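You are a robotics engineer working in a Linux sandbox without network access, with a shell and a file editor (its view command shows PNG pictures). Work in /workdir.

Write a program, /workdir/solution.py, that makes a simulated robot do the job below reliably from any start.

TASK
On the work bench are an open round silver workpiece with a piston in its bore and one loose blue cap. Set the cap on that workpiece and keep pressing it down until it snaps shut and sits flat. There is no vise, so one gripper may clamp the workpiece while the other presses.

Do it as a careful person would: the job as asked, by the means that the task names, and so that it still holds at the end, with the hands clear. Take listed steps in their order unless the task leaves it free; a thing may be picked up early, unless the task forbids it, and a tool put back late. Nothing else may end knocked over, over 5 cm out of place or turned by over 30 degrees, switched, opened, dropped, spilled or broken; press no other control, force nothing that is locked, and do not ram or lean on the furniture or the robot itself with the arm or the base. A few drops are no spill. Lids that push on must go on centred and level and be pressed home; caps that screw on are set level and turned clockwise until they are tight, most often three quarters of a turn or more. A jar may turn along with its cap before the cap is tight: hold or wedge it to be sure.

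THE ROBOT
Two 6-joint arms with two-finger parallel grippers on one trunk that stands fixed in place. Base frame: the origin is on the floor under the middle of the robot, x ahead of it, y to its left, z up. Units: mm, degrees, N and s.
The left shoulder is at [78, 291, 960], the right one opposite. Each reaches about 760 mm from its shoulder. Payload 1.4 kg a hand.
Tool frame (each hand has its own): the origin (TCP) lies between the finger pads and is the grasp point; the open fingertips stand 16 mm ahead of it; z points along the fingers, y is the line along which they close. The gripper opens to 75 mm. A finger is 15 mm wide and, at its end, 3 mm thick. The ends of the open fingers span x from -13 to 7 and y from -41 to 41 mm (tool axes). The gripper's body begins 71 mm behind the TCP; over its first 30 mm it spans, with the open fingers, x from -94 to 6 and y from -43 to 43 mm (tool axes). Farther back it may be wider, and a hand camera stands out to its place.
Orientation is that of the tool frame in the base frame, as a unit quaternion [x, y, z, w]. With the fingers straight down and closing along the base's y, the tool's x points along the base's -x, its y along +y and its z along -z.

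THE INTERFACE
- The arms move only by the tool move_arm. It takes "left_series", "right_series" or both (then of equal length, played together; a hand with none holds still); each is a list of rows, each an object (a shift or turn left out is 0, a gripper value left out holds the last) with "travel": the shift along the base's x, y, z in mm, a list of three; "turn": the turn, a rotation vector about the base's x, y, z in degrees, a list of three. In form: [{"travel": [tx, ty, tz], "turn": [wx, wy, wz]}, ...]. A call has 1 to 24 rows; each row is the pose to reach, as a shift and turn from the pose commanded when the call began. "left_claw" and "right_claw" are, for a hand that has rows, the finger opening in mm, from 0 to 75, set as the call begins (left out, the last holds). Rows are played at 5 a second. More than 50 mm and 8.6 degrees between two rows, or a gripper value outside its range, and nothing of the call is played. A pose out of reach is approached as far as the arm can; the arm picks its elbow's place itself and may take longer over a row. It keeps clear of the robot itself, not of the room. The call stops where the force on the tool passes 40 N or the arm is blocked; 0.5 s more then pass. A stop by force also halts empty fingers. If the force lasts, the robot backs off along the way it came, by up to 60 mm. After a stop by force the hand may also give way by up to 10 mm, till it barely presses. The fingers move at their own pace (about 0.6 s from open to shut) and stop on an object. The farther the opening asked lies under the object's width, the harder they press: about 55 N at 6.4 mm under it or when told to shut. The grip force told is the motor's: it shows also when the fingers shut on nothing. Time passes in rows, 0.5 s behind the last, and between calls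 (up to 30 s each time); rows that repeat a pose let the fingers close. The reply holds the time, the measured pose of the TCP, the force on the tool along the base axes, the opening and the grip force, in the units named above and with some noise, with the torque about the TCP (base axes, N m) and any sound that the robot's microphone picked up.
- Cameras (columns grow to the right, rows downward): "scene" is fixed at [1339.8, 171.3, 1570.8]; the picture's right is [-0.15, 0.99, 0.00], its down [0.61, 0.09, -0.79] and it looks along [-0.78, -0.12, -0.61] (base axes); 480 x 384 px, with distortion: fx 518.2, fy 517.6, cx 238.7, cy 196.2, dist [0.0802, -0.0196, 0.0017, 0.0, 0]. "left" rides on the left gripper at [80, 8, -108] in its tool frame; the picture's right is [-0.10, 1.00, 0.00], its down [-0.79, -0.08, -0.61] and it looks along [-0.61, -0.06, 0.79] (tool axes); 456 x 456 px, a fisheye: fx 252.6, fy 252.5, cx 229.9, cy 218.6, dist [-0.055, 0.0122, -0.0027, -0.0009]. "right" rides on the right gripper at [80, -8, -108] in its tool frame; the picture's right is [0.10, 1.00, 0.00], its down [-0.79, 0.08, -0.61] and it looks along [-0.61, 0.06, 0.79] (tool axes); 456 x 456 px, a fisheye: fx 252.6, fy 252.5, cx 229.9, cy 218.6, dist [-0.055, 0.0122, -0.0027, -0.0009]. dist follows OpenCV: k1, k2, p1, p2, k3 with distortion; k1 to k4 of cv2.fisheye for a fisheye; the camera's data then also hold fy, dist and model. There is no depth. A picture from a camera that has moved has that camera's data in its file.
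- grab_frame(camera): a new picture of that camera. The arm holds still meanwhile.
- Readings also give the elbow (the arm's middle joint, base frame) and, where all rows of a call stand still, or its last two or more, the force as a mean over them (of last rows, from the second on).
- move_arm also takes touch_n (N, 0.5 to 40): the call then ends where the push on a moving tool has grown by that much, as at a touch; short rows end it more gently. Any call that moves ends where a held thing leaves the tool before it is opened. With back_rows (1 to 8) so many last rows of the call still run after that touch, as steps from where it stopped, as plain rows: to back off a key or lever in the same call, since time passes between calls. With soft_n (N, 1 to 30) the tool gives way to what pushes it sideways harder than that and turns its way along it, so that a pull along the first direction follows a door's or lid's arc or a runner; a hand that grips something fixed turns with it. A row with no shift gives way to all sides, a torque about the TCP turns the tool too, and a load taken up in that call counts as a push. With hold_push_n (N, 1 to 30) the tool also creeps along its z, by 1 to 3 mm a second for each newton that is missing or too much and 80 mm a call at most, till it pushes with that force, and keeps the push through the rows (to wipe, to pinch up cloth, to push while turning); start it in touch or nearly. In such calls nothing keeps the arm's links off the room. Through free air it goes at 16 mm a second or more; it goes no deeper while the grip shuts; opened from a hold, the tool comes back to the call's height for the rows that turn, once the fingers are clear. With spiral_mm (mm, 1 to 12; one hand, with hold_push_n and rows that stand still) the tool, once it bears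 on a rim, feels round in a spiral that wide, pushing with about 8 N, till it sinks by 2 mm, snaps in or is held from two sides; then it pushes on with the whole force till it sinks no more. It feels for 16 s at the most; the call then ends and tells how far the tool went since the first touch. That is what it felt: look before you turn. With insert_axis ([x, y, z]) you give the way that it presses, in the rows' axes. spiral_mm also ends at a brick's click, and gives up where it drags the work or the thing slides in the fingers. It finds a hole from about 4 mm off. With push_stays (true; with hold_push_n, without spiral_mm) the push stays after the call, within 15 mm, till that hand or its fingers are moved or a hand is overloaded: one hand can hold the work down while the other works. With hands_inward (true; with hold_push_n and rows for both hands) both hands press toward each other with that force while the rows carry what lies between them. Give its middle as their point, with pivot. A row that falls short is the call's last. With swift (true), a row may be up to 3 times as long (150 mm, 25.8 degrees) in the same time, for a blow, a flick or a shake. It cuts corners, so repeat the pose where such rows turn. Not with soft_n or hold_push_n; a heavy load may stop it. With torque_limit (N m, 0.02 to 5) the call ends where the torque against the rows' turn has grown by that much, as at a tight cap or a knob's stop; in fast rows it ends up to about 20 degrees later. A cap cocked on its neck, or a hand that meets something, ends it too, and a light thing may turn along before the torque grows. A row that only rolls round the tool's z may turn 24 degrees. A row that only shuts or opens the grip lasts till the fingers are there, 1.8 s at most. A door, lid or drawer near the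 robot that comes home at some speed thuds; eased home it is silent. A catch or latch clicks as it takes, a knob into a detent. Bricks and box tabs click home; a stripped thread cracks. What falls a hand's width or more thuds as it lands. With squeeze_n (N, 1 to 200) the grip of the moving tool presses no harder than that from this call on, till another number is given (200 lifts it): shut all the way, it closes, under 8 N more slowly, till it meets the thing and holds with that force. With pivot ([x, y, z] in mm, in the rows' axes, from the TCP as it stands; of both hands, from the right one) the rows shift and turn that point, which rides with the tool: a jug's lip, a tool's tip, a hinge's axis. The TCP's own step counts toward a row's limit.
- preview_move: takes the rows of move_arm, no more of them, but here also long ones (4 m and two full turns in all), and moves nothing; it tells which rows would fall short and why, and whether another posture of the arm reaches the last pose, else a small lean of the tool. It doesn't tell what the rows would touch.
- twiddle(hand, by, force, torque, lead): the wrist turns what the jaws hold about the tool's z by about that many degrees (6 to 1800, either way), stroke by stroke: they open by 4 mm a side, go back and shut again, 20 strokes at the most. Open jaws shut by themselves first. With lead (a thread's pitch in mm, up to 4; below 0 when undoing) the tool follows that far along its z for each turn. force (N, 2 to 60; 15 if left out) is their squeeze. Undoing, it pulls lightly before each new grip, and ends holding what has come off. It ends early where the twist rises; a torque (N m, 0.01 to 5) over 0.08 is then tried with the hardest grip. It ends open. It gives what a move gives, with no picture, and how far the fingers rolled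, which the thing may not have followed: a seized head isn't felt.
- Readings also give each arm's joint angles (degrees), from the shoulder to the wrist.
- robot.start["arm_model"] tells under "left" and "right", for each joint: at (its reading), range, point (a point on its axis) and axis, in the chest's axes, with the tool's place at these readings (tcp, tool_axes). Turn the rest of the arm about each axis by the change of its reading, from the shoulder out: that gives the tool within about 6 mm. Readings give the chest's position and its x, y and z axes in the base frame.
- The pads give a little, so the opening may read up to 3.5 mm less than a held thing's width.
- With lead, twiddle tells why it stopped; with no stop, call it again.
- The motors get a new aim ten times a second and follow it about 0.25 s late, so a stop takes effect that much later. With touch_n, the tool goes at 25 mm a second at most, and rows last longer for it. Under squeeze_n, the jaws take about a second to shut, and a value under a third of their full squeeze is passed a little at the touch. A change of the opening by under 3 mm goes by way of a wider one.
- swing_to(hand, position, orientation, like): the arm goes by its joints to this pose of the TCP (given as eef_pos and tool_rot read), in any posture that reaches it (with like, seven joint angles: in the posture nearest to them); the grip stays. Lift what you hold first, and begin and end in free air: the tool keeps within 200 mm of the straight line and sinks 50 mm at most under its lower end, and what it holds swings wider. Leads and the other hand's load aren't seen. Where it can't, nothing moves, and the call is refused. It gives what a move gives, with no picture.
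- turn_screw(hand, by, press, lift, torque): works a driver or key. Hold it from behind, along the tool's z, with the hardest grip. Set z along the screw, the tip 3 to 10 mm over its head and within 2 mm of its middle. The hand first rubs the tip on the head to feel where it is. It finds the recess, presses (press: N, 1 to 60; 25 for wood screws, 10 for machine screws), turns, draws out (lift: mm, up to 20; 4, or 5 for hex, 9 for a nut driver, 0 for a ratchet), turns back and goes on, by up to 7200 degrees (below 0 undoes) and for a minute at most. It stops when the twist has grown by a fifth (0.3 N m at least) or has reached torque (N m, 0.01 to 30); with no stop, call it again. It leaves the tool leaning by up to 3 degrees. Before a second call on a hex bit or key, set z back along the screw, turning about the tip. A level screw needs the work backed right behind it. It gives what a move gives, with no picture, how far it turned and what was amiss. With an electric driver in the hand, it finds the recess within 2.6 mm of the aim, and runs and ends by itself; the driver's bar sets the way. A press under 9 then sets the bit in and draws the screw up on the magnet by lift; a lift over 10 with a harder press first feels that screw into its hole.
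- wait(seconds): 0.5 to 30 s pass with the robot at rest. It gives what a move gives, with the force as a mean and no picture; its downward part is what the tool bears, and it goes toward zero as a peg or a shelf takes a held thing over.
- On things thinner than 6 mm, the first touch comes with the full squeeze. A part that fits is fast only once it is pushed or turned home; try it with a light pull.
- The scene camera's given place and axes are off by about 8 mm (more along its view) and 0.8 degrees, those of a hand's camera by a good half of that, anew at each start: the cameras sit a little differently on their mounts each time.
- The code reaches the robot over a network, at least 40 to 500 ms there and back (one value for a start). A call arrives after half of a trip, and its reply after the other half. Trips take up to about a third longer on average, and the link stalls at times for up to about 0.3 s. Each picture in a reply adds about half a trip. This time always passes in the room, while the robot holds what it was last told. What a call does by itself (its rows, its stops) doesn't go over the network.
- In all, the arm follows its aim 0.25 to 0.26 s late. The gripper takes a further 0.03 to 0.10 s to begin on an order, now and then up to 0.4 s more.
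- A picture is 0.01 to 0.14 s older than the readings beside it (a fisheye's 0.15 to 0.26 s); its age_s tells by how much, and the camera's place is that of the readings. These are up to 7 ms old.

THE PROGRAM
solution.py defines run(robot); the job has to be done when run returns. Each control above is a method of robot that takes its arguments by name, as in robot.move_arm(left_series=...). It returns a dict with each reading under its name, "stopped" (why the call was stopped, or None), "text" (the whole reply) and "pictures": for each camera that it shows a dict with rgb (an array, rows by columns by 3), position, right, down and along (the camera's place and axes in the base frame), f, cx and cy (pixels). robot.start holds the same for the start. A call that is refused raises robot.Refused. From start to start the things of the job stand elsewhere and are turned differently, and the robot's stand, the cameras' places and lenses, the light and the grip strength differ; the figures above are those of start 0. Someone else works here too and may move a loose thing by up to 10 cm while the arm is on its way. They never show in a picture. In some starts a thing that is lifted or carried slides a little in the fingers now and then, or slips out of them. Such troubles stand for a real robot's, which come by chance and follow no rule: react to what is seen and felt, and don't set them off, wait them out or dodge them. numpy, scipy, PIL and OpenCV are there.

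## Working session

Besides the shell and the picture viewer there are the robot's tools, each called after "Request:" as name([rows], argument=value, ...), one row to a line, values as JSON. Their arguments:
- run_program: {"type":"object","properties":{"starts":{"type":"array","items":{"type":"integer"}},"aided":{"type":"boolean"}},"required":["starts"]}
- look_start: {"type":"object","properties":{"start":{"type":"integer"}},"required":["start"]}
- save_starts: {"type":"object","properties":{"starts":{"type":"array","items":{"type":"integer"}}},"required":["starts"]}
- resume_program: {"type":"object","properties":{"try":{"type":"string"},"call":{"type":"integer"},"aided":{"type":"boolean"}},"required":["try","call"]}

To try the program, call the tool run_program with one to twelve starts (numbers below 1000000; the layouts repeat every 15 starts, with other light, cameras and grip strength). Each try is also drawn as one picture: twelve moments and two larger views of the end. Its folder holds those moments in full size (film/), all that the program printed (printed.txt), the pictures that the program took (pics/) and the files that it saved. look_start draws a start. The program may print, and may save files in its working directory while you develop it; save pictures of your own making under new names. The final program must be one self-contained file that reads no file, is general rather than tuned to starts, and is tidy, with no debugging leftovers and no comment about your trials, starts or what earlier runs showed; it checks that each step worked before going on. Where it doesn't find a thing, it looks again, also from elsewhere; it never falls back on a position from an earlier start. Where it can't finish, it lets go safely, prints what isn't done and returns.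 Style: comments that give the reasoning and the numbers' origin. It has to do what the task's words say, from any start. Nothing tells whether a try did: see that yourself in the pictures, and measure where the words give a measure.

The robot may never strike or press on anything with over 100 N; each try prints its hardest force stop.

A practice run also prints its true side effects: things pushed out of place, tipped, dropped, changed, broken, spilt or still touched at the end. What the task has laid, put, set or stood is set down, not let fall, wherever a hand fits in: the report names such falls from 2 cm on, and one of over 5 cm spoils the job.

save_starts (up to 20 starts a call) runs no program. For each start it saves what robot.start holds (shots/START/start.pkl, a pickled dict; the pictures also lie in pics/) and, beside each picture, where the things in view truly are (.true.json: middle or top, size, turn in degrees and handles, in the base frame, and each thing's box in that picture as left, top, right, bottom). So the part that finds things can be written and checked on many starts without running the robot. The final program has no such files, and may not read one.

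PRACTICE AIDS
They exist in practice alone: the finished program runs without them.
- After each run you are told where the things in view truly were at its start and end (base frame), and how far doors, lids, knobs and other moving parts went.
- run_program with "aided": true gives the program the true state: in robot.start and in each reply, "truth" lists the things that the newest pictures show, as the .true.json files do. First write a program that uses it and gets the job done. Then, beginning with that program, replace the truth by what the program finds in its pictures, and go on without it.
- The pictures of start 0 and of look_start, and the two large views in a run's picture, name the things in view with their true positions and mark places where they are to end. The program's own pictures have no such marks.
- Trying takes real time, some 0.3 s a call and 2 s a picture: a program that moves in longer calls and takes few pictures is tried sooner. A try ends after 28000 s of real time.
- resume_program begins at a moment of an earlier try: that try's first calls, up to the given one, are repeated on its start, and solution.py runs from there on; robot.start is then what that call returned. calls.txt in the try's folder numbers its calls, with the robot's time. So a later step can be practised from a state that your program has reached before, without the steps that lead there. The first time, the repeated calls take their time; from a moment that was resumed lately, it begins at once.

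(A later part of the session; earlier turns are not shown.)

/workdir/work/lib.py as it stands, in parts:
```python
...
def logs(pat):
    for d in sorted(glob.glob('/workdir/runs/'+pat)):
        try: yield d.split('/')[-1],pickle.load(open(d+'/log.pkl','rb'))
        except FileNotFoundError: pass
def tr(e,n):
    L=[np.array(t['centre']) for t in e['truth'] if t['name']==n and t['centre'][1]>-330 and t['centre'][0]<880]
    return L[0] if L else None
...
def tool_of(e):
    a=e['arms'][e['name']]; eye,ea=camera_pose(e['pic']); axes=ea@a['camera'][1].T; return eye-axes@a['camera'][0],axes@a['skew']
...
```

```bash
cd /workdir/work; sed -n 1,420p p5_job.py
```

```text
# ---------------------------------------------------------------- the job

APEX = np.array([6.0, 0.0, 16.0])     # the lowest corner of the leaning fingertips (tool frame)
# The corner is aimed 5.6 mm below the disc's top (it sags 1 mm more as the fingers shut) and 2 mm
# past its middle, so that the flat of the pads bears. Less deep than GOOD_DEPTHS the hold is
# slight; deeper, the fingertips land on the rim before the cap is home.
GRIP_DEPTH, GRIP_PAST, GOOD_DEPTHS = 5.6, 2.0, (4.4, 8.0)
OPEN, NARROW = 66.0, 50.0        # the narrow opening is for a cap close to the workpiece
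# The pads hold 0.6 N for each newton of squeeze. Held loosely, the cap swivels under 3 N at its edge.
FIRM, LOOSE = 30.0, 9.0
# The hand leans outward to reach. Its camera hangs under it: at 52 degrees that clears the bench by
# 7 mm when the cap is taken, and at 61 degrees by as much when the cap lies on the workpiece.
LEAST_LEAN, BENCH_LEAN, WORK_LEAN = 32.0, 52.0, 61.0
CLEARANCE = 17.0                 # over the rim in carrying: a cap that slips out then falls 42 mm
# Qualities. Other blue things and other edges score less than the first two; the last does for a
# workpiece that shows just where it was.
CAP_SEEN, WORK_SEEN, WORK_STILL_THERE = 0.7, 0.53, 0.42
# Along the line of sight the workpiece may seem 3 mm nearer or 4 mm farther than it is, but the bore
# takes the spigot from just 2 mm off. So the cap is landed to one side and drawn across the bore,
# from and to these mm beyond its middle: outward, and at a second try inward.
SWEEPS = ((-7.5, 3.5), (3.5, -9.0))
PUSHES = (13.0, 18.0, 24.0)      # the snap takes under 10 N, and the workpiece stays put under 24
ATTEMPTS = 10


class Unfinished(Exception):
    """The job can't be done."""


class Job:
    def __init__(self, robot):
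        self.rig = Rig(robot)
        self.arm = self.rig.arms[0]      # the one at work
        self.cap = self.work = None      # the middles of their tops, as last seen standing
        self.tipped = False              # whether the loose cap leans on something
        self.held = None                 # the cap's top and axis in the tool frame
        self.bench_picture = None        # the bench round the cap, before it was taken
        self.landings = self.handovers = 0
        self.roomy = None                # where the workpiece is drawn to, if it is in the way

    # ---- looking

    def plausible(self, tops):
        """Whether parts there lie below the resting hands, and not far beyond the arms' 760 mm."""
        return np.any([(np.linalg.norm(tops - arm.foot, axis=-1) < 830) & (tops[..., 2] < arm.home[0][2] - 80)
                       for arm in self.rig.arms], 0)

    def caps_in(self, view):
        """The caps that seem to lie flat. If none does, those that lean near its last place."""
        caps = find_caps(view) + ([] if self.cap is None else [fit_cap(view, self.cap)])
        caps = [cap for cap in caps if cap.quality > CAP_SEEN and self.plausible(cap.top)]
        if self.cap is None:
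            return caps
        return ([cap for cap in caps if abs(cap.top[2] - self.cap[2]) < 70]
                or [cap for cap in find_caps(view, TIPPED) if np.linalg.norm(cap.top - self.cap) < 110])

    def seek_work(self, view, around, within, heights):
        """A wide search, kept to what stands on the bench and within reach."""
        def allowed(tops):
            on_bench = bench_share(view, around - UP * WORK_HEIGHT, tops - UP * WORK_HEIGHT, (30, 40)) > 0.45
            return on_bench & self.plausible(tops)

        return find_work(view, around, within, heights, allowed)

    def on_work(self, top):
        return np.linalg.norm(level(top - self.work)) < 1.5 * RADIUS

    def crowded(self, arm, tops):
        """Whether the workpiece would be in the way of the open fingers, or of the camera that
        hangs 135 mm behind them, with the cap lying there."""
        ahead, way = arm.heading(tops), self.work - tops
        along, aside = (way * ahead).sum(-1), (way * np.cross(UP, ahead)).sum(-1)
        return (along > -180) & (along < 28) & (np.abs(aside) < 62)

    def survey(self):
        """Find both parts roughly, with the hands at their resting height: first round the place
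        where the cap last showed, or straight ahead, then farther to the sides and nearer by."""
        rig = self.rig
        cap, middle = None, np.array([rig.arms[0].span + 150, 0.0, 0.0]) if self.cap is None else self.cap
        for aside, nearer in ((100, 0), (70, 70), (190, 0), (160, 150), (300, 30), (420, 100)):
            aims = {}
            for arm in rig.arms:
                place = level(middle) + arm.outward * aside + UP * arm.home[0][2]
                place = place - arm.heading(place) * (110 + nearer)
                aims[arm] = arm.aim_for(place, arm.attitude(place, 22.0))
            rig.move(aims, claws={arm: 75.0 for arm in rig.arms})
            views = []
            for arm in rig.arms:
                picture = rig.picture(arm)
                arm.calibrate(picture)
                views.append(arm.view(picture))
            # The nearer a thing, the better its measure.
            caps = [(found.quality / np.linalg.norm(found.top - view.eye), found.top)
                    for view in views for found in self.caps_in(view)]
            cap = max(caps, key=lambda pair: pair[0])[1] if caps else cap
            if cap is None:
                continue
            middle = cap
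            works = [self.seek_work(view, cap + UP * (WORK_HEIGHT - CAP_HEIGHT), 400, 40) for view in views]
            work = max(works, key=lambda found: found.quality)
            dbg('survey', cap, [(w.top, round(float(w.quality), 2)) for w in works])  # DEV
            if work.quality > WORK_SEEN:
                self.cap, self.work = cap, work.top
                return
            if self.work is not None and np.linalg.norm(level(cap - self.work)) < 2.5 * RADIUS:     # hidden under it
                self.cap = cap
                return
        raise Unfinished("the %s is nowhere to be seen" % ("cap" if cap is None else "workpiece"))

    def sight_work(self, view, within, heights):
        """Measure the workpiece near its last place, else as far off as someone may have moved it."""
        near = find_work(view, self.work, within, heights)
        far = near if near.quality > WORK_SEEN else self.seek_work(view, self.work, 140, max(heights, 8))
        dbg('work', near.top, '%.2f' % near.quality, '' if far is near else (far.top, '%.2f' % far.quality))  # DEV
        if far.quality > max(WORK_SEEN, near.quality + 0.08):
            return far
        return near if near.quality > WORK_STILL_THERE else None

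    def sight_both(self):
        """Measure the loose cap and, where it shows, the workpiece. Gives the picture."""
        arm = self.arm
        picture = self.rig.picture(arm)
        if arm.mount_agreement < 0.8:
            arm.calibrate(picture)
        view = arm.view(picture)
        caps = [cap for cap in self.caps_in(view) if np.linalg.norm(cap.top - self.cap) < 250]
        if not caps:
            raise Lost("the cap is out of sight")
        cap = max(caps, key=lambda found: found.quality - np.linalg.norm(found.top - self.cap) / 500)
        self.cap, self.tipped = cap.top, tilt(cap.axis) > 22
        dbg('cap', self.cap, np.degrees(cap.axis[:2]), '%.2f' % cap.quality, 'skew', np.degrees(Rotation.from_matrix(arm.skew).as_rotvec()), dbg_true(arm, self.cap)[1])  # DEV
        # On the bench the cap lies level, which shows the true vertical, and the workpiece's height.
        # From over 200 mm its outline is too coarse for the one and gives the other to 20 mm.
        close = np.linalg.norm(cap.top - view.eye) < 200
        if close:
            arm.least_reserve = 3.0
        if not self.tipped:
            if self.on_work(cap.top):
                self.work[2] = cap.top[2] - CAP_HEIGHT
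                return picture
            if close:
                self.cap = arm.level_by(cap)
                view = arm.view(picture)
            self.work[2] = self.cap[2] + WORK_HEIGHT - CAP_HEIGHT
        if view.eye[2] - self.work[2] > 40:
            work = self.sight_work(view, 60, 5 if close and not self.tipped else 20)
            self.work = work.top if work else self.work
        return picture

    def sight_held(self):
        """Measure how the cap lies in the fingers now, for it may have slid. Gives the view."""
        arm = self.arm
        view = arm.view(self.rig.picture(arm))
        top = arm.tcp + arm.hand @ self.held[0]
        cap = fit_cap(view, top, arm.hand @ self.held[1], 0.3)
        if cap.quality < CAP_SEEN:
            cap = max([cap] + [fit_cap(view, found.top, found.axis, 0.1) for found in find_caps(view)
                               if np.linalg.norm(found.top - top) < 25], key=lambda found: found.quality)
        # The pads give, so the opening reads up to 3.5 mm under the cap's width.
        if not 2 * RADIUS - 5 < arm.opening < 2 * RADIUS + 3 or cap.quality < 0.5:
            self.cap, self.held = top, None
            raise Setback("the cap is not in the fingers")
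        self.held = (cap.top - arm.tcp) @ arm.hand, cap.axis @ arm.hand
        dbg('held', self.held[0], np.degrees(cap.axis[:2]), '%.2f' % cap.quality, 'depth %.1f' % self.grip_depth())  # DEV
        return view

    def held_cap(self):
        return Sighting(self.arm.tcp + self.arm.hand @ self.held[0], self.arm.hand @ self.held[1], 1.0)

    def grip_depth(self):
        return (self.held[0] - APEX) @ self.held[1]

    # ---- leaning

    def lean_at(self, corner):
        """The lean that gets the fingers' corner there. A nearly straight elbow steers badly,
        so it is kept bent as long as that takes no more than a moderate lean."""
        return max(self.arm.lean_for(corner, APEX, 5.0), min(self.arm.lean_for(corner, APEX, 25.0), BENCH_LEAN), LEAST_LEAN)

    def lean_to_place(self):
        """The lean needed where the cap is drawn farthest over the workpiece."""
        beyond = self.arm.heading(self.work) * (GRIP_PAST + SWEEPS[0][1])
        return self.lean_at(self.work + beyond + UP * (DISC - GRIP_DEPTH))

    def choose_hand(self):
        """The hand that needs to stretch least for both parts, if it gets to the cap at all.
        The cap lies lower, which costs as much as 25 mm more distance."""
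        arms = self.rig.arms
        best = min(arms, key=lambda arm: max(arm.distance(self.cap) + 25, arm.distance(self.work)))
        if best.lean_for(self.cap - UP * GRIP_DEPTH, APEX, 4.0) <= BENCH_LEAN + 2:
            return best
        return min(arms, key=lambda arm: arm.distance(self.cap))

    def better_left_to_other(self):
        """Whether to hand the cap over by way of the bench; less readily once that has been tried."""
        return (self.lean_to_place() > WORK_LEAN + 2 * self.handovers - 1
                and self.rig.other(self.arm).distance(self.work) < self.arm.distance(self.work) - 25)

    def holding_pose(self, top, least_lean, most_lean):
        """TCP and attitude that bring the held cap's top to `top`, as level as the lean allows."""
        level_lean = np.degrees(np.arctan2(-self.held[1][0], -self.held[1][2]))
        attitude = self.arm.attitude(top, min(max(level_lean, least_lean), most_lean))
        return top - attitude @ self.held[0], attitude

    def over_work(self, height, beyond, aside=0.0):
        """The pose with the spigot that high over the rim, and the cap that far beyond the
        workpiece's middle and to its left."""
        arm, ahead = self.arm, self.arm.heading(self.work)
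        least = arm.lean_for(self.work + ahead * SWEEPS[0][1] + UP * DISC, self.held[0], 4.0)
        top = self.work + ahead * beyond + UP * (CAP_HEIGHT + height)
        top = arm.foot + turn(UP * aside / arm.distance(top)) @ (top - arm.foot)
        return self.holding_pose(top, max(least, LEAST_LEAN - 12), np.clip(least, WORK_LEAN, WORK_LEAN + 2))

    def off_work(self):
        """How far the held cap is beyond the workpiece's middle, to its left, and over its rim."""
        ahead = self.arm.heading(self.work)
        return np.array([ahead, np.cross(UP, ahead), UP]) @ (self.held_cap().top - self.work - UP * CAP_HEIGHT)

    def badly_held(self):
        """Whether the cap has slid too far in the fingers to be set on."""
        axis = self.over_work(0.0, 0.0)[1] @ self.held[1]
        return not GOOD_DEPTHS[0] - 1 < self.grip_depth() < GOOD_DEPTHS[1] + 1.2 or tilt(axis) > 16

    # ---- the steps

    def pick(self):
        """Take the cap by its sides, at the lean that it will be set on with, and lift it.
        If the workpiece is in the way, make room instead."""
        rig, arm = self.rig, self.arm
        place = self.cap + UP * 120 - arm.heading(self.cap) * 60
        rig.move({arm: arm.aim_for(place, arm.attitude(place, LEAST_LEAN))}, claws={arm: OPEN})
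        self.bench_picture = self.sight_both()
        heights = [48.0, 20.0]           # a fresh look from each of these
        for _ in range(10):
            corner = self.cap + arm.heading(self.cap) * GRIP_PAST - UP * GRIP_DEPTH
            least = arm.lean_for(corner, APEX, 4.0)
            wanted = max(self.lean_at(corner), 0.0 if self.better_left_to_other() else self.lean_to_place())
            crowded = self.crowded(arm, self.cap) and not self.on_work(self.cap)
            dbg('lean least %.1f wanted %.1f to place %.1f' % (least, wanted, self.lean_to_place()))  # DEV
            if len(heights) < 2:
                if (crowded or self.tipped) and self.make_room():
                    return
                if self.tipped:
                    raise Unfinished("the cap has fallen on its edge")
                if least > WORK_LEAN + 5:
                    raise Setback("the cap lies out of reach")
            # More lean than BENCH_LEAN serves only if the reach demands it; it is then a far cap
            # near the bench's front edge, beyond which the camera hangs free.
            most = WORK_LEAN if self.on_work(self.cap) else BENCH_LEAN
            attitude = arm.attitude(corner, min(max(least, min(wanted, most)), WORK_LEAN + 2))
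            grip, opening = corner - attitude @ APEX, NARROW if crowded else OPEN
            if heights:
                rig.go(arm, grip + UP * heights.pop(0), attitude, row_mm=15.0, claws={arm: opening})
            elif self.grasp(grip, attitude, opening):
                return self.lift_clear()
            before = self.cap
            self.sight_both()
            if np.linalg.norm(level(self.cap - before)) > 20 and len(heights) < 1:     # moved: rise, then follow
                rig.go(arm, level(arm.tcp) + UP * (grip[2] + 60), attitude, (8.0, 6.0))
                heights = [60.0, 20.0]
        raise Setback("the fingers get no good hold of the cap")

    def make_room(self):
        """Hook the shut fingertips into the bore and draw the workpiece aside, by 38 mm in all: inside
        the 50 mm that it may move. A cap that leans on it then comes down flat. False if that is done."""
        rig, arm = self.rig, self.arm
        if self.roomy is None:
            aside = np.cross(UP, arm.heading(self.cap))
            self.roomy = self.work + aside * np.copysign(38.0, aside @ (self.work - self.cap))
        way = level(self.roomy - self.work)
        if not 14 < np.linalg.norm(way) < 50:
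            return False
        attitude = arm.attitude(self.work, min(self.lean_at(self.work), WORK_LEAN))
        # The gap between the piston's pin and the bore's wall lies 7 mm out and is 5 mm deep.
        hook = unit(way) * 7.0 - attitude @ APEX
        rig.move({arm: arm.aim}, claws={arm: 0.0}, rest=3, squeeze_n=FIRM)
        rig.go(arm, level(self.work + hook) + UP * arm.tcp[2], attitude, (6.0, 8.0), row_mm=10.0)
        rig.go(arm, self.work + hook + UP * 22.0, attitude, row_mm=8.0)
        work = self.sight_work(arm.view(rig.picture(arm)), 25, 6)
        self.work = work.top if work else self.work
        rig.lower(arm, self.work + hook - UP * 8.0)
        dbg('shove from', arm.tcp - self.work - hook, 'way', way)  # DEV
        rig.move({arm: (arm.aim[0] + way + unit(way) * 5.0, arm.aim[1])}, row_mm=3.0, free=False)
        dbg('shove to', arm.tcp - self.work - hook)  # DEV
        self.rise()
        return True

    def grasp(self, grip, attitude, opening):
        """Shut the fingers on the cap. If the arm has crept meanwhile, open them again."""
        rig, arm = self.rig, self.arm
        rig.go(arm, grip + UP * max(0.0, min(8.0, arm.tcp[2] - grip[2])), attitude, (1.0, 3.5), row_mm=5.0)
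        rig.go(arm, grip, attitude, (1.5, 1.6), row_mm=3.0)
        dbg('grip miss', arm.tcp - grip)  # DEV
        # An aim left below the tool would let it creep on down.
        slack = UP * np.clip(arm.tcp[2] - arm.aim[0][2] - 2.0, 0.0, 6.0)
        self.held = (self.cap - arm.tcp) @ arm.hand * [1, 0, 1], UP @ arm.hand
        rig.nudge(arm, slack, claws={arm: 0.0}, rest=6, squeeze_n=FIRM)
        dbg('sag', arm.tcp - grip)  # DEV
        self.sight_held()
        if GOOD_DEPTHS[0] < self.grip_depth() < GOOD_DEPTHS[1]:
            return True
        self.held = None
        rig.move({arm: arm.aim}, claws={arm: opening}, rest=3)
        return False

    def squeeze(self, newtons):
        self.rig.move({self.arm: self.arm.aim}, claws={self.arm: 0.0}, rest=4, squeeze_n=newtons)

    def lift_clear(self):
        """Bring the held cap straight up to the height at which it is carried."""
        arm = self.arm
        self.rig.go(arm, arm.tcp + UP * (CLEARANCE - self.off_work()[2]), arm.hand, (7.0, 4.0), row_mm=8.0)

    def align(self, beyond):
        """Bring the held cap just over its landing place, by pictures that show both parts.
        False if the other hand had better go on, or if the cap must be taken anew."""
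        rig, arm = self.rig, self.arm
        spread = None                    # the covariance of the workpiece's place
        for look in range(14):
            if self.better_left_to_other() or self.badly_held():
                return False
            before, aside = arm.tcp, self.off_work()[1]
            if spread is None and np.linalg.norm(self.off_work()[:2]) > 25:
                # On its way the arm may sag by more than the clearance, so it stops beside the
                # workpiece, where that also shows whole, and only then swings over it.
                rig.go(arm, *self.over_work(CLEARANCE, beyond, np.copysign(62.0, aside)), (4.0, 3.0))
            elif spread is not None and abs(aside) > 25:
                rig.swing(arm, self.work)
                rig.go(arm, *self.over_work(CLEARANCE - 4, beyond), (3.0, 4.0), row_mm=5.0)
            elif spread is not None:
                rig.go(arm, *self.over_work(6.0, beyond), (0.7, 2.5), row_mm=3.0)
            view = self.sight_held()
            work = self.sight_work(view, *((40, 12) if spread is None else (14, 5)))
            if work is None:
                raise Lost("the workpiece is out of sight")
            # A picture gives the place to 0.4 mm across its line of sight and 3 mm along it. Earlier
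            # ones still count, less by the joints' play and 3 % of the way that the hand has gone.
            ray = unit(work.top - view.eye)
            noise = 0.4 ** 2 * np.eye(3) + 3.0 ** 2 * np.outer(ray, ray)
            if np.linalg.norm(work.top - self.work) > (30 if spread is None else 14):       # moved
                self.work, spread = work.top, None
                self.lift_clear()
            elif spread is None:
                self.work, spread = work.top, noise
            else:
                spread = spread + (0.7 + 0.03 * np.linalg.norm(arm.tcp - before)) ** 2 * np.eye(3)
                gain = spread @ np.linalg.inv(spread + noise)
                self.work, spread = self.work + gain @ (work.top - self.work), spread - gain @ spread
                dbg_offset(self, arm)  # DEV
                # The joints' play may keep the last millimetre from closing; the bore forgives it.
                if (np.abs(self.off_work() - [beyond, 0.0, 5.0]) < [2.2, 0.7 + 0.1 * look, 4.5]).all():
                    return True
        raise Setback("the cap does not come to rest over the workpiece")

    def land(self):
        """Set the cap on the rim. If the reach has made it hang askew, let it swivel until it lies flat."""
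        rig, arm = self.rig, self.arm
        askew = tilt(self.held_cap().axis) > 3.0
        if askew:
            self.squeeze(LOOSE)
        # The tool trails a sinking aim by up to 9 mm.
        rig.move({arm: (arm.tcp - UP * (self.off_work()[2] + 9.0), arm.aim[1])}, row_mm=3.0, free=False)
        # Friction leaves 2 of these 3 N. Under much more, the cap would drag the workpiece along.
        rig.bear(arm, 3.0)
        if askew:
            self.squeeze(FIRM)
            self.sight_held()
        dbg_state(self, arm, 'landed')  # DEV

    def draw(self, first, last):
        """Draw the cap across the bore, until the spigot drops in."""
        rig, arm = self.rig, self.arm
        ahead, way = arm.heading(self.work), np.sign(last - first)
        for _ in range(18):
            beyond, aside, height = self.off_work()
            if height < -10:
                raise Lost("there is no workpiece under the cap")
            if rig.snapped or way * (beyond - last) > -0.5:
                break
            # Friction eats the push as the arm stretches, so an outward step also goes down a little.
            step = 1.5 * way * ahead - 0.4 * aside * np.cross(UP, ahead) - 0.8 * (way > 0) * UP
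            rig.nudge(arm, step)
            dbg_state(self, arm, ' draw', False)  # DEV
            if height < 1.0 and height - self.off_work()[2] > 1.4:        # it drops by 2 mm
                break
        dbg_state(self, arm, 'drawn')  # DEV

    def press(self):
        """Press, harder each time, until the snap was heard and the picture shows no gap."""
        rig, arm = self.rig, self.arm
        for push in PUSHES:
            rig.stroke(arm, push)
            view = self.sight_held()
            cap = self.held_cap()
            gap = gap_under(view, cap)[0]
            dbg_state(self, arm, 'pressed %d %s gap %.1f tilt %.1f' % (push, rig.snapped, gap, tilt(cap.axis)))  # DEV
            if rig.snapped and gap < 0.7:
                return
            # Loose in the bore the cap lies level, 1 mm up. Else it is on the rim: don't force it.
            if not rig.snapped and (tilt(cap.axis) > 4.5 or abs(gap - 1.2) > 1.2):
                break
            self.squeeze(200.0)          # the full grip, so that the fingers don't slide
        if not rig.snapped:
            raise Setback("the cap has missed the bore")

    def let_go(self):
        """Take any push off, open the fingers and rise clear."""
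        rig, arm = self.rig, self.arm
        rig.bear(arm, 0.5)
        rig.move({arm: arm.aim}, claws={arm: OPEN}, rest=4)
        if self.held is not None:
            self.cap, self.held = self.held_cap().top, None
        self.rise()

    def rise(self):
        self.rig.move({self.arm: self.arm.aim_for(self.arm.tcp + UP * 60, self.arm.hand)}, row_mm=10.0)

    def bare_spot(self, taker):
```

```bash
cd /workdir/work; sed -n '421,$p' p5_job.py; cat dev.py; cat build.sh show.sh
```

```text
        """A place for the cap that this hand reaches, 50 mm from the bench's edge and anything on it,
        and with a finger's room beside the workpiece: near where it lay, or nearest to the other hand."""
        arm = self.arm
        source = level(self.cap) + UP * (self.work[2] - WORK_HEIGHT)
        steps = np.arange(-160.0, 161.0, 8.0)
        spots = source + np.array([[x, y, 0.0] for x in steps for y in steps])
        bare = bench_share(arm.view(self.bench_picture), source, spots, (15, 32, 50)) > 0.97
        spots = [spot for spot in spots[bare & (np.linalg.norm(level(spots - self.work), axis=1) > 80)]
                 if not (self.crowded(arm, spot) or self.crowded(taker, spot)) and arm.reserve(spot, arm.attitude(spot, BENCH_LEAN - 3)) > 5]
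        pull = 0.0 if taker is arm else 5.0
        return min(spots or [source], key=lambda spot: np.linalg.norm(spot - source) + pull * taker.distance(spot))

    def put_down(self, taker):
        """Set the cap on the bench, for that hand to take it up again."""
        rig, arm = self.rig, self.arm
        spot = self.bare_spot(taker)
        dbg('spot', spot)  # DEV
        self.lift_clear()
        rig.swing(arm, spot)
        top = spot + UP * CAP_HEIGHT
        least = arm.lean_for(top, self.held[0], 4.0)
        rig.go(arm, *self.holding_pose(top + UP * 32.0, least, BENCH_LEAN), (6.0, 9.0))
        rig.lower(arm, self.holding_pose(top - UP * 8.0, least, BENCH_LEAN)[0])
        self.let_go()

    def park(self, arm):
        if np.linalg.norm(arm.tcp - arm.home[0]) > 40:
            self.rig.move({arm: arm.home}, claws={arm: 75.0})

    # ---- the whole

    def recover(self, setback):
        """Get the hand clear after a setback, with the cap if it still has it; seek what is lost."""
        dbg('!! setback', setback)  # DEV
        if self.held is not None:
            self.rig.bear(self.arm, 0.0)
            self.sight_held()
            self.lift_clear()
        else:
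            self.let_go()
        self.rig.anchor(self.arm)
        if isinstance(setback, Lost):
            if self.held is not None:
                self.put_down(self.arm)
            self.survey()

    def set_on(self):
        """One go at the job, from wherever the cap is."""
        if self.held is None:
            self.arm = self.choose_hand()
            self.park(self.rig.other(self.arm))
            self.pick()
            if self.held is None:
                return
        first, last = SWEEPS[self.landings % 2]
        if self.align(first):
            self.landings += 1
            self.land()
            self.draw(first, last)
            self.press()
        elif self.better_left_to_other():
            self.put_down(self.rig.other(self.arm))
            self.handovers += 1
        else:
            self.put_down(self.arm)

    def persist(self):
        """Go at it until the cap has snapped shut, mending what goes wrong on the way."""
        self.survey()
        setback = None
        for _ in range(ATTEMPTS):
            try:
                if setback:
                    self.recover(setback)
                setback = None
                self.set_on()
            except Setback as trouble:
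                setback = trouble
            if self.rig.snapped:
                return
        raise Unfinished(setback or "the cap could not be brought to the workpiece")

    def sits_flat(self):
        """Look at the cap once it is let go: it must lie level and right on the rim."""
        view = self.arm.view(self.rig.picture(self.arm))
        cap = max(find_caps(view) + [fit_cap(view, self.cap, UP, 0.5)],
                  key=lambda found: found.quality - np.linalg.norm(found.top - self.cap) / 100)
        dbg('final', cap.top, np.degrees(cap.axis[:2]), '%.2f gap %.1f %.2f' % (cap.quality, *gap_under(view, cap)), dbg_true(self.arm, self.cap)[1])  # DEV
        return cap.quality > CAP_SEEN and tilt(cap.axis) < 5.0 and gap_under(view, cap)[0] < 1.0

    def withdraw(self):
        """Leave the cap on the bench if it is still held loose. Let go, rise, and take the hands back."""
        steps = [self.let_go] + [lambda arm=arm: self.park(arm) for arm in self.rig.arms]
        if self.held is not None and not self.rig.snapped:
            steps.insert(0, lambda: self.put_down(self.arm))
        for step in steps:
            try:
                step()
            except Setback as trouble:
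                print("While withdrawing: %s." % trouble)


def run(robot):
    job = Job(robot)
    try:
        job.persist()
        job.let_go()
        if job.sits_flat():
            print("Done: the cap has snapped shut and sits flat.")
        else:
            print("The cap was heard to snap shut, but the picture does not confirm that it sits flat.")
    except (Unfinished, Setback) as reason:
        print("Not done: %s." % reason)
    finally:  # DEV
        dbg_save()  # DEV
    job.withdraw()

import pickle
np.set_printoptions(precision=1,suppress=True,linewidth=170)
LOG=[]; DBG=open('dbg.txt','w')
def dbg(*a): print(*a,file=DBG,flush=True)
def dbg_move(rig,aims,reply):
    extra=[l[:200] for l in reply['text'].split('\n') if not l.startswith(('left_','right_','chest','t:','left joints','right joints','stops so far'))]
    for a,aim in aims.items():
        g=pose_gap(aim[-1],a.pose)
        dbg('  t %.1f'%reply['t'],a.side[0],'at',a.pose[0],'err',g[:3],np.degrees(g[3:]),'F',a.force,'w',a.opening,'q3 %.0f'%np.degrees(a.angles[2]))
    if extra or reply['stopped']: dbg('!!',reply['stopped'] or '',extra)
def truth(T,name):
    L=[np.array(t['centre'],float) for t in T if t['name']==name and t['centre'][1]>-380 and t['centre'][0]<880]
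    return L[0] if L else None
def dbg_pic(rig,name,reply):
    import traceback
    LOG.append(dict(tag='/'.join(f.name for f in traceback.extract_stack()[-4:-2]),name=name,pic=reply['pictures'][name],truth=[t for t in reply.get('truth',[]) if t['name'] in('cap','capped workpiece')],
        arms={a.side:dict(camera=a.camera,mount=a.mount,skew=a.skew,opening=a.opening) for a in rig.arms}))
    DBG.write('[pic %d] '%(len(LOG)-1))
def dbg_true(arm,place):
    T=LOG[-1]['truth']; c,w=truth(T,'cap'),truth(T,'capped workpiece'); h=arm.heading(place); B=np.array([h,np.cross(UP,h),UP])
    if c is None or w is None: return B,'-'
    return B,'TRUE %s tilt %s W %s'%(B@(c-w-UP*19),[t['tilt'] for t in T if t['name']=='cap'][0],w[:2])
def dbg_offset(job,arm):
    B,t=dbg_true(arm,job.work); dbg('offset',B@(arm.tcp+arm.hand@job.held[0]-job.work-UP*13),t)
def dbg_state(job,arm,tag,look=True):
    t=''
    if look and LOG[-1]['truth']:
        if not tag.startswith('pressed'): keep=arm.pose; job.rig.picture(arm); arm.pose=keep
        t=dbg_true(arm,job.work)[1]
    dbg(tag,job.off_work() if job.held else '','Fz',arm.force[2],t)
def dbg_save(): pickle.dump(LOG,open('log.pkl','wb'))
#!/bin/sh
cd /workdir
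cat work/p[0-5]_*.py work/dev.py > solution.py
python3 -m py_compile solution.py
#!/bin/sh
# show.sh RUNPREFIX [pattern]
for d in /workdir/runs/$1*; do echo "== $(basename $d)"; grep -v '^  t' $d/dbg.txt | grep -E "${2:-.}" | cut -c1-170 | head -${3:-60}; tail -4 $d/printed.txt | cut -c1-200; done
```

```bash
cd /workdir/work; cat t54.py; cat t53.py; cat t59.py; cat lib.py
```

```text
from lib import *
import re
D=pickle.load(open('first.pkl','rb'))
src=open('p3_parts.py').read(); src=src[src.index('def fit_cap'):src.index('def find_caps')]
line='drab = gaussian_filter(np.subtract(*red_and_blue(view)), 0.5)'
V={'now':line,'blueness':'drab = gaussian_filter(-150*blueness(view), 0.5)',
   'sqrt':'r,b=red_and_blue(view); drab = gaussian_filter((r-b)/np.sqrt((r+b+20)/150), 0.5)',
   'p75':'r,b=red_and_blue(view); drab = gaussian_filter((r-b)/((r+b+20)/150)**0.75, 0.5)'}
for nm in sys.argv[1:]:
  R=[]; print(nm)
  for st,L in sorted(D.items()):
    C=[tr(e,'cap') for e in L if tr(e,'cap') is not None][0]+UP*6.5
    for i,e in enumerate(L):
        if i<2: e['arms'][e['name']]['mount']=L[2]['arms'][e['name']]['mount']
        v=view_of(e); al=find_caps(v); caps=[c for c in al if np.linalg.norm(c.top-C)<110]
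        false=max([c.quality for c in al if np.linalg.norm(c.top-C)>=110 and c.top[2]<900 and c.top[0]<900] or [0])
        if not caps: R.append((st,i,np.linalg.norm(C-v.eye),np.nan,0,0,0,false)); continue
        c=max(caps,key=lambda c:c.quality); d=np.linalg.norm(C-v.eye)
        R.append((st,i,d,np.linalg.norm(c.top-v.eye)/d,c.quality,tilt(c.axis),np.degrees(np.arcsin((v.eye-C)[2]/d)),false))
  R=np.array(R); np.set_printoptions(precision=2); np.save('R_%s.npy'%nm,R)
  for lo,hi in((100,150),(150,200),(200,280),(280,380),(380,440),(440,600)):
    k=(R[:,2]>lo)&(R[:,2]<=hi); ok=k&np.isfinite(R[:,3])
    if ok.any(): print(' ',lo,hi,'n',k.sum(),'found',ok.sum(),'ratio',np.percentile(R[ok,3],[0,10,50,90,100]),'q',np.percentile(R[ok,4],[0,10,50]),'tilt %.1f'%R[ok,5].mean(),'false %.2f'%R[k,7].max())
# collect survey / first-look pictures of distinct starts
from lib import *
D={}
for name,L in logs('0[3-9]*'):
    st=int(name.split('start')[1].split('_')[0])
    if len(L)<5 or not L[0]['truth'] and not L[1]['truth'] or 'survey' not in L[0]['tag'] or 'pick' not in L[2]['tag']: continue
    D[st]=L[:5]
pickle.dump(D,open('first.pkl','wb')); print(len(D),sorted(D))
from lib import *
D=pickle.load(open('first.pkl','rb')); T=[]
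for st in map(int,sys.argv[1:]):
    L=D[st]; C=[tr(e,'cap') for e in L if tr(e,'cap') is not None][0]+UP*6.5
    for i in (0,1,2):
        e=L[i]
        if i<2: e['arms'][e['name']]['mount']=L[2]['arms'][e['name']]['mount']
        v=view_of(e)
        for c in find_caps(v):
            print(st,i,c.top,'err %.0f q %.2f d %.0f'%(np.linalg.norm(c.top-C),c.quality,np.linalg.norm(c.top-v.eye)))
            if c.quality>0.68: T.append(tile(v,c.top-UP*5,marks=[cmarks(v,c)],text='%d/%d q %.2f'%(st,i,c.quality),half=int(60*252/np.linalg.norm(c.top-v.eye)),stretch=False))
sheet(T,6)
import glob,sys,time
for f in sorted(glob.glob('/workdir/work/p[0-4]_*.py')): exec(compile(open(f).read(),f,'exec'))
import pickle
from PIL import Image, ImageDraw
np.set_printoptions(precision=1,suppress=True,linewidth=170)
def logs(pat):
    for d in sorted(glob.glob('/workdir/runs/'+pat)):
        try: yield d.split('/')[-1],pickle.load(open(d+'/log.pkl','rb'))
        except FileNotFoundError: pass
def tr(e,n):
    L=[np.array(t['centre']) for t in e['truth'] if t['name']==n and t['centre'][1]>-330 and t['centre'][0]<880]
    return L[0] if L else None
def tile(v,P,half=None,size=260,marks=None,text='',stretch=True):
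    c=v.project(np.array(P,float)); half=half or int(1.0*40*v.focal[0]/np.linalg.norm(P-v.eye))
    x,y=int(c[0])-half,int(c[1])-half
    a=np.array(Image.fromarray(v.rgb.astype(np.uint8)).crop((x,y,x+2*half,y+2*half))).astype(float)
    if stretch:
        lo,hi=np.percentile(a[a>0],[3,99.5]) if (a>0).any() else (0,1); a=np.clip((a-lo)/(hi-lo+1),0,1)*255
    im=Image.fromarray(a.astype(np.uint8)).resize((size,size),Image.BICUBIC); dr=ImageDraw.Draw(im)
    for m,col in (marks or []):
        for u in (m+.5-[x,y])*size/(2*half): dr.point([tuple(u),(u[0]+1,u[1])],fill=col)
    if v.fisheye: im=im.rotate(180)
    ImageDraw.Draw(im).text((2,2),text,fill='yellow'); return im
def sheet(T,cols=6,out='/workdir/work/a.png'):
    s=T[0].size[0]; W=Image.new('RGB',(s*cols,s*((len(T)+cols-1)//cols)))
    for k,t in enumerate(T): W.paste(t,((k%cols)*s,(k//cols)*s))
    W.save(out)
def view_of(e):
    """View with the arm's calibration as logged"""
    pic=e['pic']
    if e['name']=='scene': return View(pic)
    a=e['arms'][e['name']]; eye,ea=camera_pose(pic); axes=ea@a['camera'][1].T; tcp=eye-axes@a['camera'][0]; hand=axes@a['skew']
    return View(pic,(tcp+hand@(a['camera'][0]+a['camera'][1]@a['mount']),hand@a['camera'][1]))
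def wmarks(v,w,col='red'):
    edges=WORK_EDGES@facing(w.top,w.axis,v.eye); return (v.project(w.top+edges[:,0]),col)
def tool_of(e):
    a=e['arms'][e['name']]; eye,ea=camera_pose(e['pic']); axes=ea@a['camera'][1].T; return eye-axes@a['camera'][0],axes@a['skew']
def cmarks(v,c,col='red'):
    axes=facing(c.top,c.axis,v.eye); return (v.project(c.top+cap_outline(axes@(v.eye-c.top))[:,0]@axes),col)
class Fake:
    def __init__(s,v,img): s.__dict__=dict(v.__dict__); s.project=v.project; s.rgb=np.repeat(img[...,None],3,2)
```

```bash
cd /workdir; ls runs | tail -20; sh work/show.sh 049*60 . 80
```

```text
046_start5
046_start6
046_start7
046_start8
046_start9
047_start0
047_start10
047_start12
047_start13
047_start8
047_start9
048_start13
049_start0
049_start60
049_start61
049_start70
049_start71
049_start73
049_start74
049_start75
== 049_start60
[pic 0] mount right [-2.1 -1.8  4. ] 0.95
[pic 1] mount left [ 3.7 -0.2 -3.4] 0.95
survey [753.6 -11.3 748.3] [(array([ 605.9, -293.8,  788.9]), 0.4), (array([726.9,  67.2, 732.4]), 0.63)]
[pic 2] cap [720.6 -25.3 787.3] [ 0.1 -0.3] 0.85 skew [0. 0. 0.] TRUE [  -0.  -140.8  -25. ] tilt 0 W [656. 100.]
work [818.6 114.  795. ] 0.57 
lean least 56.5 wanted 56.5 to place 79.5
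[pic 3] cap [717.7 -27.5 793.1] [0.3 0.1] 0.77 skew [0. 0. 0.] TRUE [   0.1 -140.8  -25. ] tilt 0 W [656. 100.]
lean least 56.0 wanted 56.0 to place 79.5
[pic 4] cap [718.9 -28.  794.4] [ 0.1 -0. ] 0.79 skew [ 0.  -0.3 -0. ] TRUE [   0.3 -140.8  -25. ] tilt 0 W [656. 100.]
lean least 56.0 wanted 56.5 to place 79.5
grip miss [-0.2 -0.3  0.4]
sag [-1.5 -0.6 -1.1]
[pic 5] held [-1.4  0.2 10. ] [-0.5 -1.2] 0.81 depth 9.5
[pic 6] cap [720.2 -27.4 795.9] [-0.7 -0.1] 0.82 skew [ 0.1 -0.4 -0.1] TRUE [   0.3 -140.8  -25. ] tilt 0 W [656. 100.]
lean least 56.0 wanted 56.0 to place 79.5
grip miss [ 0.3  0.3 -0.6]
sag [-1.  -0.6 -2.1]
[pic 7] held [0.6 0.  7.8] [ 0.  -0.4] 0.75 depth 9.1
[pic 8] cap [718.8 -28.  795.6] [-0.5 -0.3] 0.79 skew [-0.   0.3  0. ] TRUE [   0.3 -140.8  -25. ] tilt 0 W [656. 100.]
lean least 55.0 wanted 55.0 to place 79.5
grip miss [-0.4 -0.2  0.2]
sag [-0.9 -0.4 -1.3]
[pic 9] held [-0.2 -0.  10. ] [1.  0.6] 0.67 depth 8.5
[pic 10] cap [718.8 -28.3 796.2] [0.3 0.2] 0.80 skew [ 0.1  0.9 -0.1] TRUE [  -0.  -141.7  -25. ] tilt 0 W [656. 100.]
lean least 55.0 wanted 55.5 to place 79.5
grip miss [0.6 0.9 1.2]
sag [1.2 0.6 2.2]
[pic 11] held [5.5 0.2 8.5] [ 0.4 -0.3] 0.70 depth 4.6
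spot [646.8  51.7 783.2]
!! stopped in row 11 (right hand): the held thing left the tool; the commanded pose is now the measured one ['stopped in row 11 (right hand): the held thing left the tool
!! setback stopped in row 11 (right hand): the held thing left the tool; the commanded pose is now the measured one
[pic 12] !! setback the cap is not in the fingers
[pic 13] cap [779.5   2.8 772.8] [11.4 -0.9] 1.00 skew [0. 0. 0.] TRUE [113.5 -36.4 -25. ] tilt 0 W [656. 100.]
work [904.3 166.5 773.1] 0.33 (array([656.2,  93.4, 800.7]), '0.71')
lean least 79.5 wanted 79.5 to place 41.0
[pic 14] cap [757.7  23.  797.3] [0.4 2.5] 0.92 skew [0. 0. 0.] TRUE [113. -38. -25.] tilt 0 W [656. 100.]
lean least 68.5 wanted 69.0 to place 41.0
[pic 15] work [648.7 123.3 808.6] 0.76 
shove from [ 1.5 -0.4 -7.5] way [14.  35.3  0. ]
shove to [10.4 35.3 -6.9]
[pic 16] cap [771.6   9.9 780.3] [11.8 -4.3] 0.99 skew [-1.1  0.6  2.2] TRUE [135.4 -88.4 -25. ] tilt 0 W [655. 156.]
work [660.8 156.8 800.6] 0.75 
lean least 79.5 wanted 79.5 to place 37.5
[pic 17] cap [754.3  22.3 798. ] [0.6 0.1] 0.90 skew [-1.1  0.6  2.2] TRUE [134.8 -89.3 -25. ] tilt 0 W [655. 156.]
lean least 68.0 wanted 68.5 to place 38.5
!! setback the cap lies out of reach
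[pic 18] cap [773.3  11.3 783.9] [12.6 -4.5] 1.00 skew [-1.2  0.1  2.5] TRUE [135.2 -88.8 -25. ] tilt 0 W [655. 156.]
work [671.  159.2 795.2] 0.75 
lean least 79.5 wanted 79.5 to place 40.0
[pic 19] cap [757.5  22.4 797.1] [-1.  -0.2] 0.86 skew [-1.2  0.1  2.5] TRUE [134.7 -89.6 -25. ] tilt 0 W [655. 156.]
lean least 68.0 wanted 68.5 to place 39.5
!! setback the cap lies out of reach
[pic 20] cap [770.7  12.1 780.7] [12.7 -4. ] 1.00 skew [-1.  1.  2.] TRUE [135.2 -88.7 -25. ] tilt 0 W [655. 156.]
work [660.8 158.3 800.1] 0.74 
lean least 79.5 wanted 79.5 to place 37.0
[pic 21] cap [755.2  22.3 797.2] [1. 0.] 0.92 skew [-1.  1.  2.] TRUE [134.8 -89.4 -25. ] tilt 0 W [655. 156.]
lean least 68.5 wanted 69.0 to place 38.5
!! setback the cap lies out of reach
[pic 22] cap [773.4  11.4 783.9] [12.6 -4.6] 1.00 skew [-1.2  0.1  2.3] TRUE [135.2 -88.8 -25. ] tilt 0 W [655. 156.]
work [661.8 157.8 802.6] 0.78 
lean least 79.5 wanted 79.5 to place 38.5
[pic 23] cap [756.2  22.4 797.6] [-0.2  0.2] 0.95 skew [-1.2  0.1  2.3] TRUE [134.7 -89.5 -25. ] tilt 0 W [655. 156.]
lean least 68.5 wanted 68.5 to place 38.5
!! setback the cap lies out of reach
[pic 24] cap [773.9  11.6 781.6] [12.3 -3.8] 1.00 skew [-1.2  0.4  2.4] TRUE [135.1 -88.9 -25. ] tilt 0 W [655. 156.]
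work [662.4 158.1 800.7] 0.73 
lean least 79.5 wanted 79.5 to place 38.0
[pic 25] cap [755.6  23.6 798.4] [ 0.6 -0.1] 0.91 skew [-1.2  0.4  2.4] TRUE [134.6 -89.6 -25. ] tilt 0 W [655. 156.]
lean least 68.5 wanted 69.0 to place 39.0
!! setback the cap lies out of reach
[pic 26] cap [770.4  12.4 785.6] [12.1 -4.3] 1.00 skew [-1.3 -0.2  2.5] TRUE [135.2 -88.8 -25. ] tilt 0 W [655. 156.]
work [664.8 157.9 799.5] 0.77 
lean least 79.5 wanted 79.5 to place 39.0
[pic 27] cap [755.6  22.4 797.8] [-0.7 -0. ] 0.78 skew [-1.3 -0.2  2.5] TRUE [134.7 -89.4 -25. ] tilt 0 W [655. 156.]
lean least 68.0 wanted 68.5 to place 39.0
!! setback the cap lies out of reach
[pic 28] cap [773.4  10.5 781.8] [12.5 -4.5] 1.00 skew [-1.1  0.4  2.3] TRUE [135.3 -88.7 -25. ] tilt 0 W [655. 156.]
work [662.  157.4 800.6] 0.71 
lean least 79.5 wanted 79.5 to place 38.0
[pic 29] cap [754.7  22.3 798.1] [ 0.3 -0. ] 0.90 skew [-1.1  0.4  2.3] TRUE [134.8 -89.3 -25. ] tilt 0 W [655. 156.]
Not done: the cap lies out of reach.
```

```bash
cd /workdir/work; python3 t54.py new; python3 - <<'E'
import numpy as np
R=np.load('R_new.npy')
np.set_printoptions(precision=2,suppress=True,linewidth=150)
print([(int(s),round(R[(R[:,0]==s)&(R[:,1]<2),4].max(),2),round(R[(R[:,0]==s)&(R[:,1]<2),7].max(),2)) for s in np.unique(R[:,0])])
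E
```

```text
new
  100 150 n 52 found 52 ratio [0.99 1.01 1.02 1.07 1.11] q [0.93 1.   1.  ] tilt 1.4 false 0.72
  150 200 n 14 found 14 ratio [0.99 0.99 1.02 1.04 1.06] q [0.98 0.99 1.  ] tilt 1.5 false 0.69
  200 280 n 31 found 31 ratio [1.   1.01 1.02 1.05 1.19] q [0.97 0.98 1.  ] tilt 1.6 false 0.81
  280 380 n 27 found 27 ratio [1.   1.01 1.03 1.04 1.08] q [0.98 1.   1.  ] tilt 0.9 false 0.78
  380 440 n 27 found 27 ratio [1.01 1.02 1.05 1.07 1.16] q [0.77 0.94 1.  ] tilt 0.2 false 0.80
  440 600 n 19 found 17 ratio [1.03 1.03 1.05 1.08 1.13] q [0.9  0.95 1.  ] tilt 0.0 false 0.66
[(0, np.float64(1.0), np.float64(0.66)), (2, np.float64(1.0), np.float64(0.65)), (3, np.float64(1.0), np.float64(0.0)), (4, np.float64(1.0), np.float64(0.8)), (5, np.float64(1.0), np.float64(0.0)), (6, np.float64(1.0), np.float64(0.0)), (7, np.float64(1.0), np.float64(0.0)), (8, np.float64(1.0), np.float64(0.57)), (9, np.float64(1.0), np.float64(0.62)), (10, np.float64(1.0), np.float64(0.65)), (12, np.float64(1.0), np.float64(0.0)), (13, np.float64(1.0), np.float64(0.0)), (14, np.float64(1.0), np.float64(0.0)), (17, np.float64(1.0), np.float64(0.0)), (25, np.float64(1.0), np.float64(0.58)), (29, np.float64(1.0), np.float64(0.0)), (40, np.float64(1.0), np.float64(0.78)), (41, np.float64(1.0), np.float64(0.66)), (45, np.float64(1.0), np.float64(0.76)), (46, np.float64(1.0), np.float64(0.68)), (48, np.float64(1.0), np.float64(0.0)), (50, np.float64(1.0), np.float64(0.57)), (51, np.float64(1.0), np.float64(0.57)), (52, np.float64(1.0), np.float64(0.0)), (53, np.float64(1.0), np.float64(0.69)), (54, np.float64(1.0), np.float64(0.64)), (55, np.float64(1.0), np.float64(0.64)), (60, np.float64(1.0), np.float64(0.55)), (61, np.float64(1.0), np.float64(0.56)), (70, np.float64(1.0), np.float64(0.51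)), (71, np.float64(1.0), np.float64(0.54)), (73, np.float64(1.0), np.float64(0.61)), (74, np.float64(1.0), np.float64(0.0)), (75, np.float64(1.0), np.float64(0.72))]
```

```bash
cd /workdir/work; python3 - <<'E'
from lib import *
for n,L in logs('049_start60'):
    for i in (13,14,15,16): print(i,tr(L[i],'capped workpiece'),tr(L[i],'cap'),tool_of(L[i])[0])
E
awk '/pic 14/,/pic 16/' ../runs/049_start60/dbg.txt | cut -c1-150
```

```text
13 [656. 100. 797.] [747.  23. 791.] [566.7  85.6 962.1]
14 [656. 100. 797.] [747.  23. 791.] [714.   27.7 828.8]
15 [644. 120. 797.] [747.  23. 791.] [653.5 101.8 845.7]
16 [655. 156. 797.] [747.  23. 791.] [612.2  82.5 919.5]
[pic 14] cap [757.7  23.  797.3] [0.4 2.5] 0.92 skew [0. 0. 0.] TRUE [113. -38. -25.] tilt 0 W [656. 100.]
lean least 68.5 wanted 69.0 to place 41.0
  t 127.0 l at [717.1  27.1 832.3] err [ 2.6 -2.5  4.5] [-0.4 -0.8  0. ] F [-0.4  0.1  0.8] w 0.2 q3 46
  t 131.6 l at [652.  100.4 817.5] err [ -1.6  -1.4 -14.8] [0.3 0.8 0.1] F [ 1.5 -0.8 -2.1] w 0.2 q3 49
  t 133.6 l at [651.7 100.8 820.9] err [ -2.3  -1.4 -17.4] [ 0.5  1.  -0. ] F [ 0.  -0.6 -2.5] w 0.2 q3 49
  t 135.5 l at [653.3 101.3 828.8] err [ -1.3  -1.2 -15.5] [0.3 1.1 0. ] F [ 3.  -1.8 -2.3] w 0.2 q3 48
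  t 137.1 l at [652.4 101.3 834.2] err [ -1.2  -0.5 -13.4] [ 0.3  0.8 -0. ] F [-1.3 -0.1 -2.8] w 0.2 q3 47
  t 139.1 l at [652.9 101.3 840.1] err [ -1.   -0.6 -13.5] [0.3 1.  0.1] F [-0.9 -0.4 -1.9] w 0.2 q3 45
  t 140.8 l at [653.6 101.5 846.3] err [ -0.5  -0.5 -12.1] [0.3 0.6 0.1] F [ 5.4 -1.5 -0.6] w 0.2 q3 47
[pic 15] work [648.7 123.3 808.6] 0.76 
  t 144.5 l at [649.3 119.  841.3] err [ -0.4  -0.9 -11.1] [0.3 0.6 0.2] F [ 7.2 -3.  -0.1] w 0.2 q3 54
  t 146.7 l at [646.6 125.9 834.9] err [ -1.1  -1.6 -11.5] [0.3 0.7 0.2] F [ 7.6 -2.3 -1.1] w 0.2 q3 57
  t 148.6 l at [647.2 128.6 831.5] err [-0.2 -2.3 -8.9] [0.1 0.5 0.1] F [ 4.6 -2.1 -0.5] w 0.2 q3 58
  t 150.6 l at [647.2 130.  828.7] err [ 0.5 -2.7 -5.8] [0.1 0.4 0.3] F [ 6.6 -1.8  0.3] w 0.2 q3 58
  t 152.3 l at [645.9 131.8 823. ] err [-0.2 -1.9 -6.7] [-0.   0.5  0.2] F [ 6.2 -1.2 -0.9] w 0.2 q3 60
  t 153.8 l at [645.8 132.1 822.3] err [-0.4 -1.5 -4.9] [-0.   0.5  0.2] F [ 2.7 -1.4 -0.1] w 0.2 q3 60
  t 155.4 l at [646.1 132.  821.4] err [-0.2 -1.3 -3.3] [-0.1  0.3  0.2] F [ 2.5 -0.8  0.4] w 0.2 q3 60
  t 156.9 l at [646.5 132.  821.5] err [ 0.2 -1.  -0.7] [-0.1  0.2  0.2] F [ 1.  -0.8  0.1] w 0.2 q3 60
  t 158.5 l at [648.4 131.4 822.4] err [ 2.3 -1.4  2.7] [-0.1 -0.3  0.2] F [ 2.3 -1.2  0.5] w 0.2 q3 60
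  t 160.0 l at [650.3 130.8 821. ] err [ 5.6 -2.1  3.8] [-0.3 -1.2  0.4] F [ 5.1 -1.8  1.6] w 0.2 q3 61
  t 161.7 l at [650.2 130.8 820.6] err [ 8.1 -2.6  5.9] [-0.5 -1.7  0.3] F [ 6.9 -2.3  0.5] w 0.2 q3 63
  t 163.5 l at [650.1 130.7 820.3] err [10.4 -3.2  8.1] [-0.7 -2.3  0.3] F [ 6.4 -1.9  1.3] w 0.2 q3 64
  t 165.2 l at [649.9 130.9 820. ] err [12.7 -3.5 10.3] [-0.8 -2.8  0.3] F [ 7.6 -2.1  1.3] w 0.2 q3 65
  t 167.0 l at [647.6 131.4 817.6] err [12.7 -3.5 10.4] [-0.9 -2.8  0.1] F [ 4.6 -1.6  1.4] w 0.2 q3 67
  t 168.6 l at [647.6 131.2 817.3] err [13.6 -3.8 12.6] [-0.9 -3.1  0.1] F [ 6.4 -1.8  1.2] w 0.2 q3 67
  t 170.1 l at [647.6 131.2 817.2] err [14.5 -4.  15. ] [-1.  -3.3  0.2] F [ 5.  -0.7  2.4] w 0.2 q3 68
shove from [ 1.5 -0.4 -7.5] way [14.  35.3  0. ]
  t 174.5 l at [656.5 166.9 817.8] err [ 7.6 -8.3 15.6] [-1.2 -2.7 -0.2] F [-6.6  0.4  2.8] w 0.2 q3 66
shove to [10.4 35.3 -6.9]
  t 178.7 l at [655.5 167.2 861.9] err [ -1.    0.3 -15.9] [0.2 1.2 0.1] F [-1.2 -0.4 -2.6] w 0.2 q3 59
  t 181.8 l at [612.6  82.1 920.2] err [ 2.  -0.5  2.8] [-0.3 -0.4 -0.2] F [-5.6  1.8 -1.9] w 66.6 q3 25
[pic 16] cap [771.6   9.9 780.3] [11.8 -4.3] 0.99 skew [-1.1  0.6  2.2] TRUE [135.4 -88.4 -25. ] tilt 0 W [655. 156.]
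```

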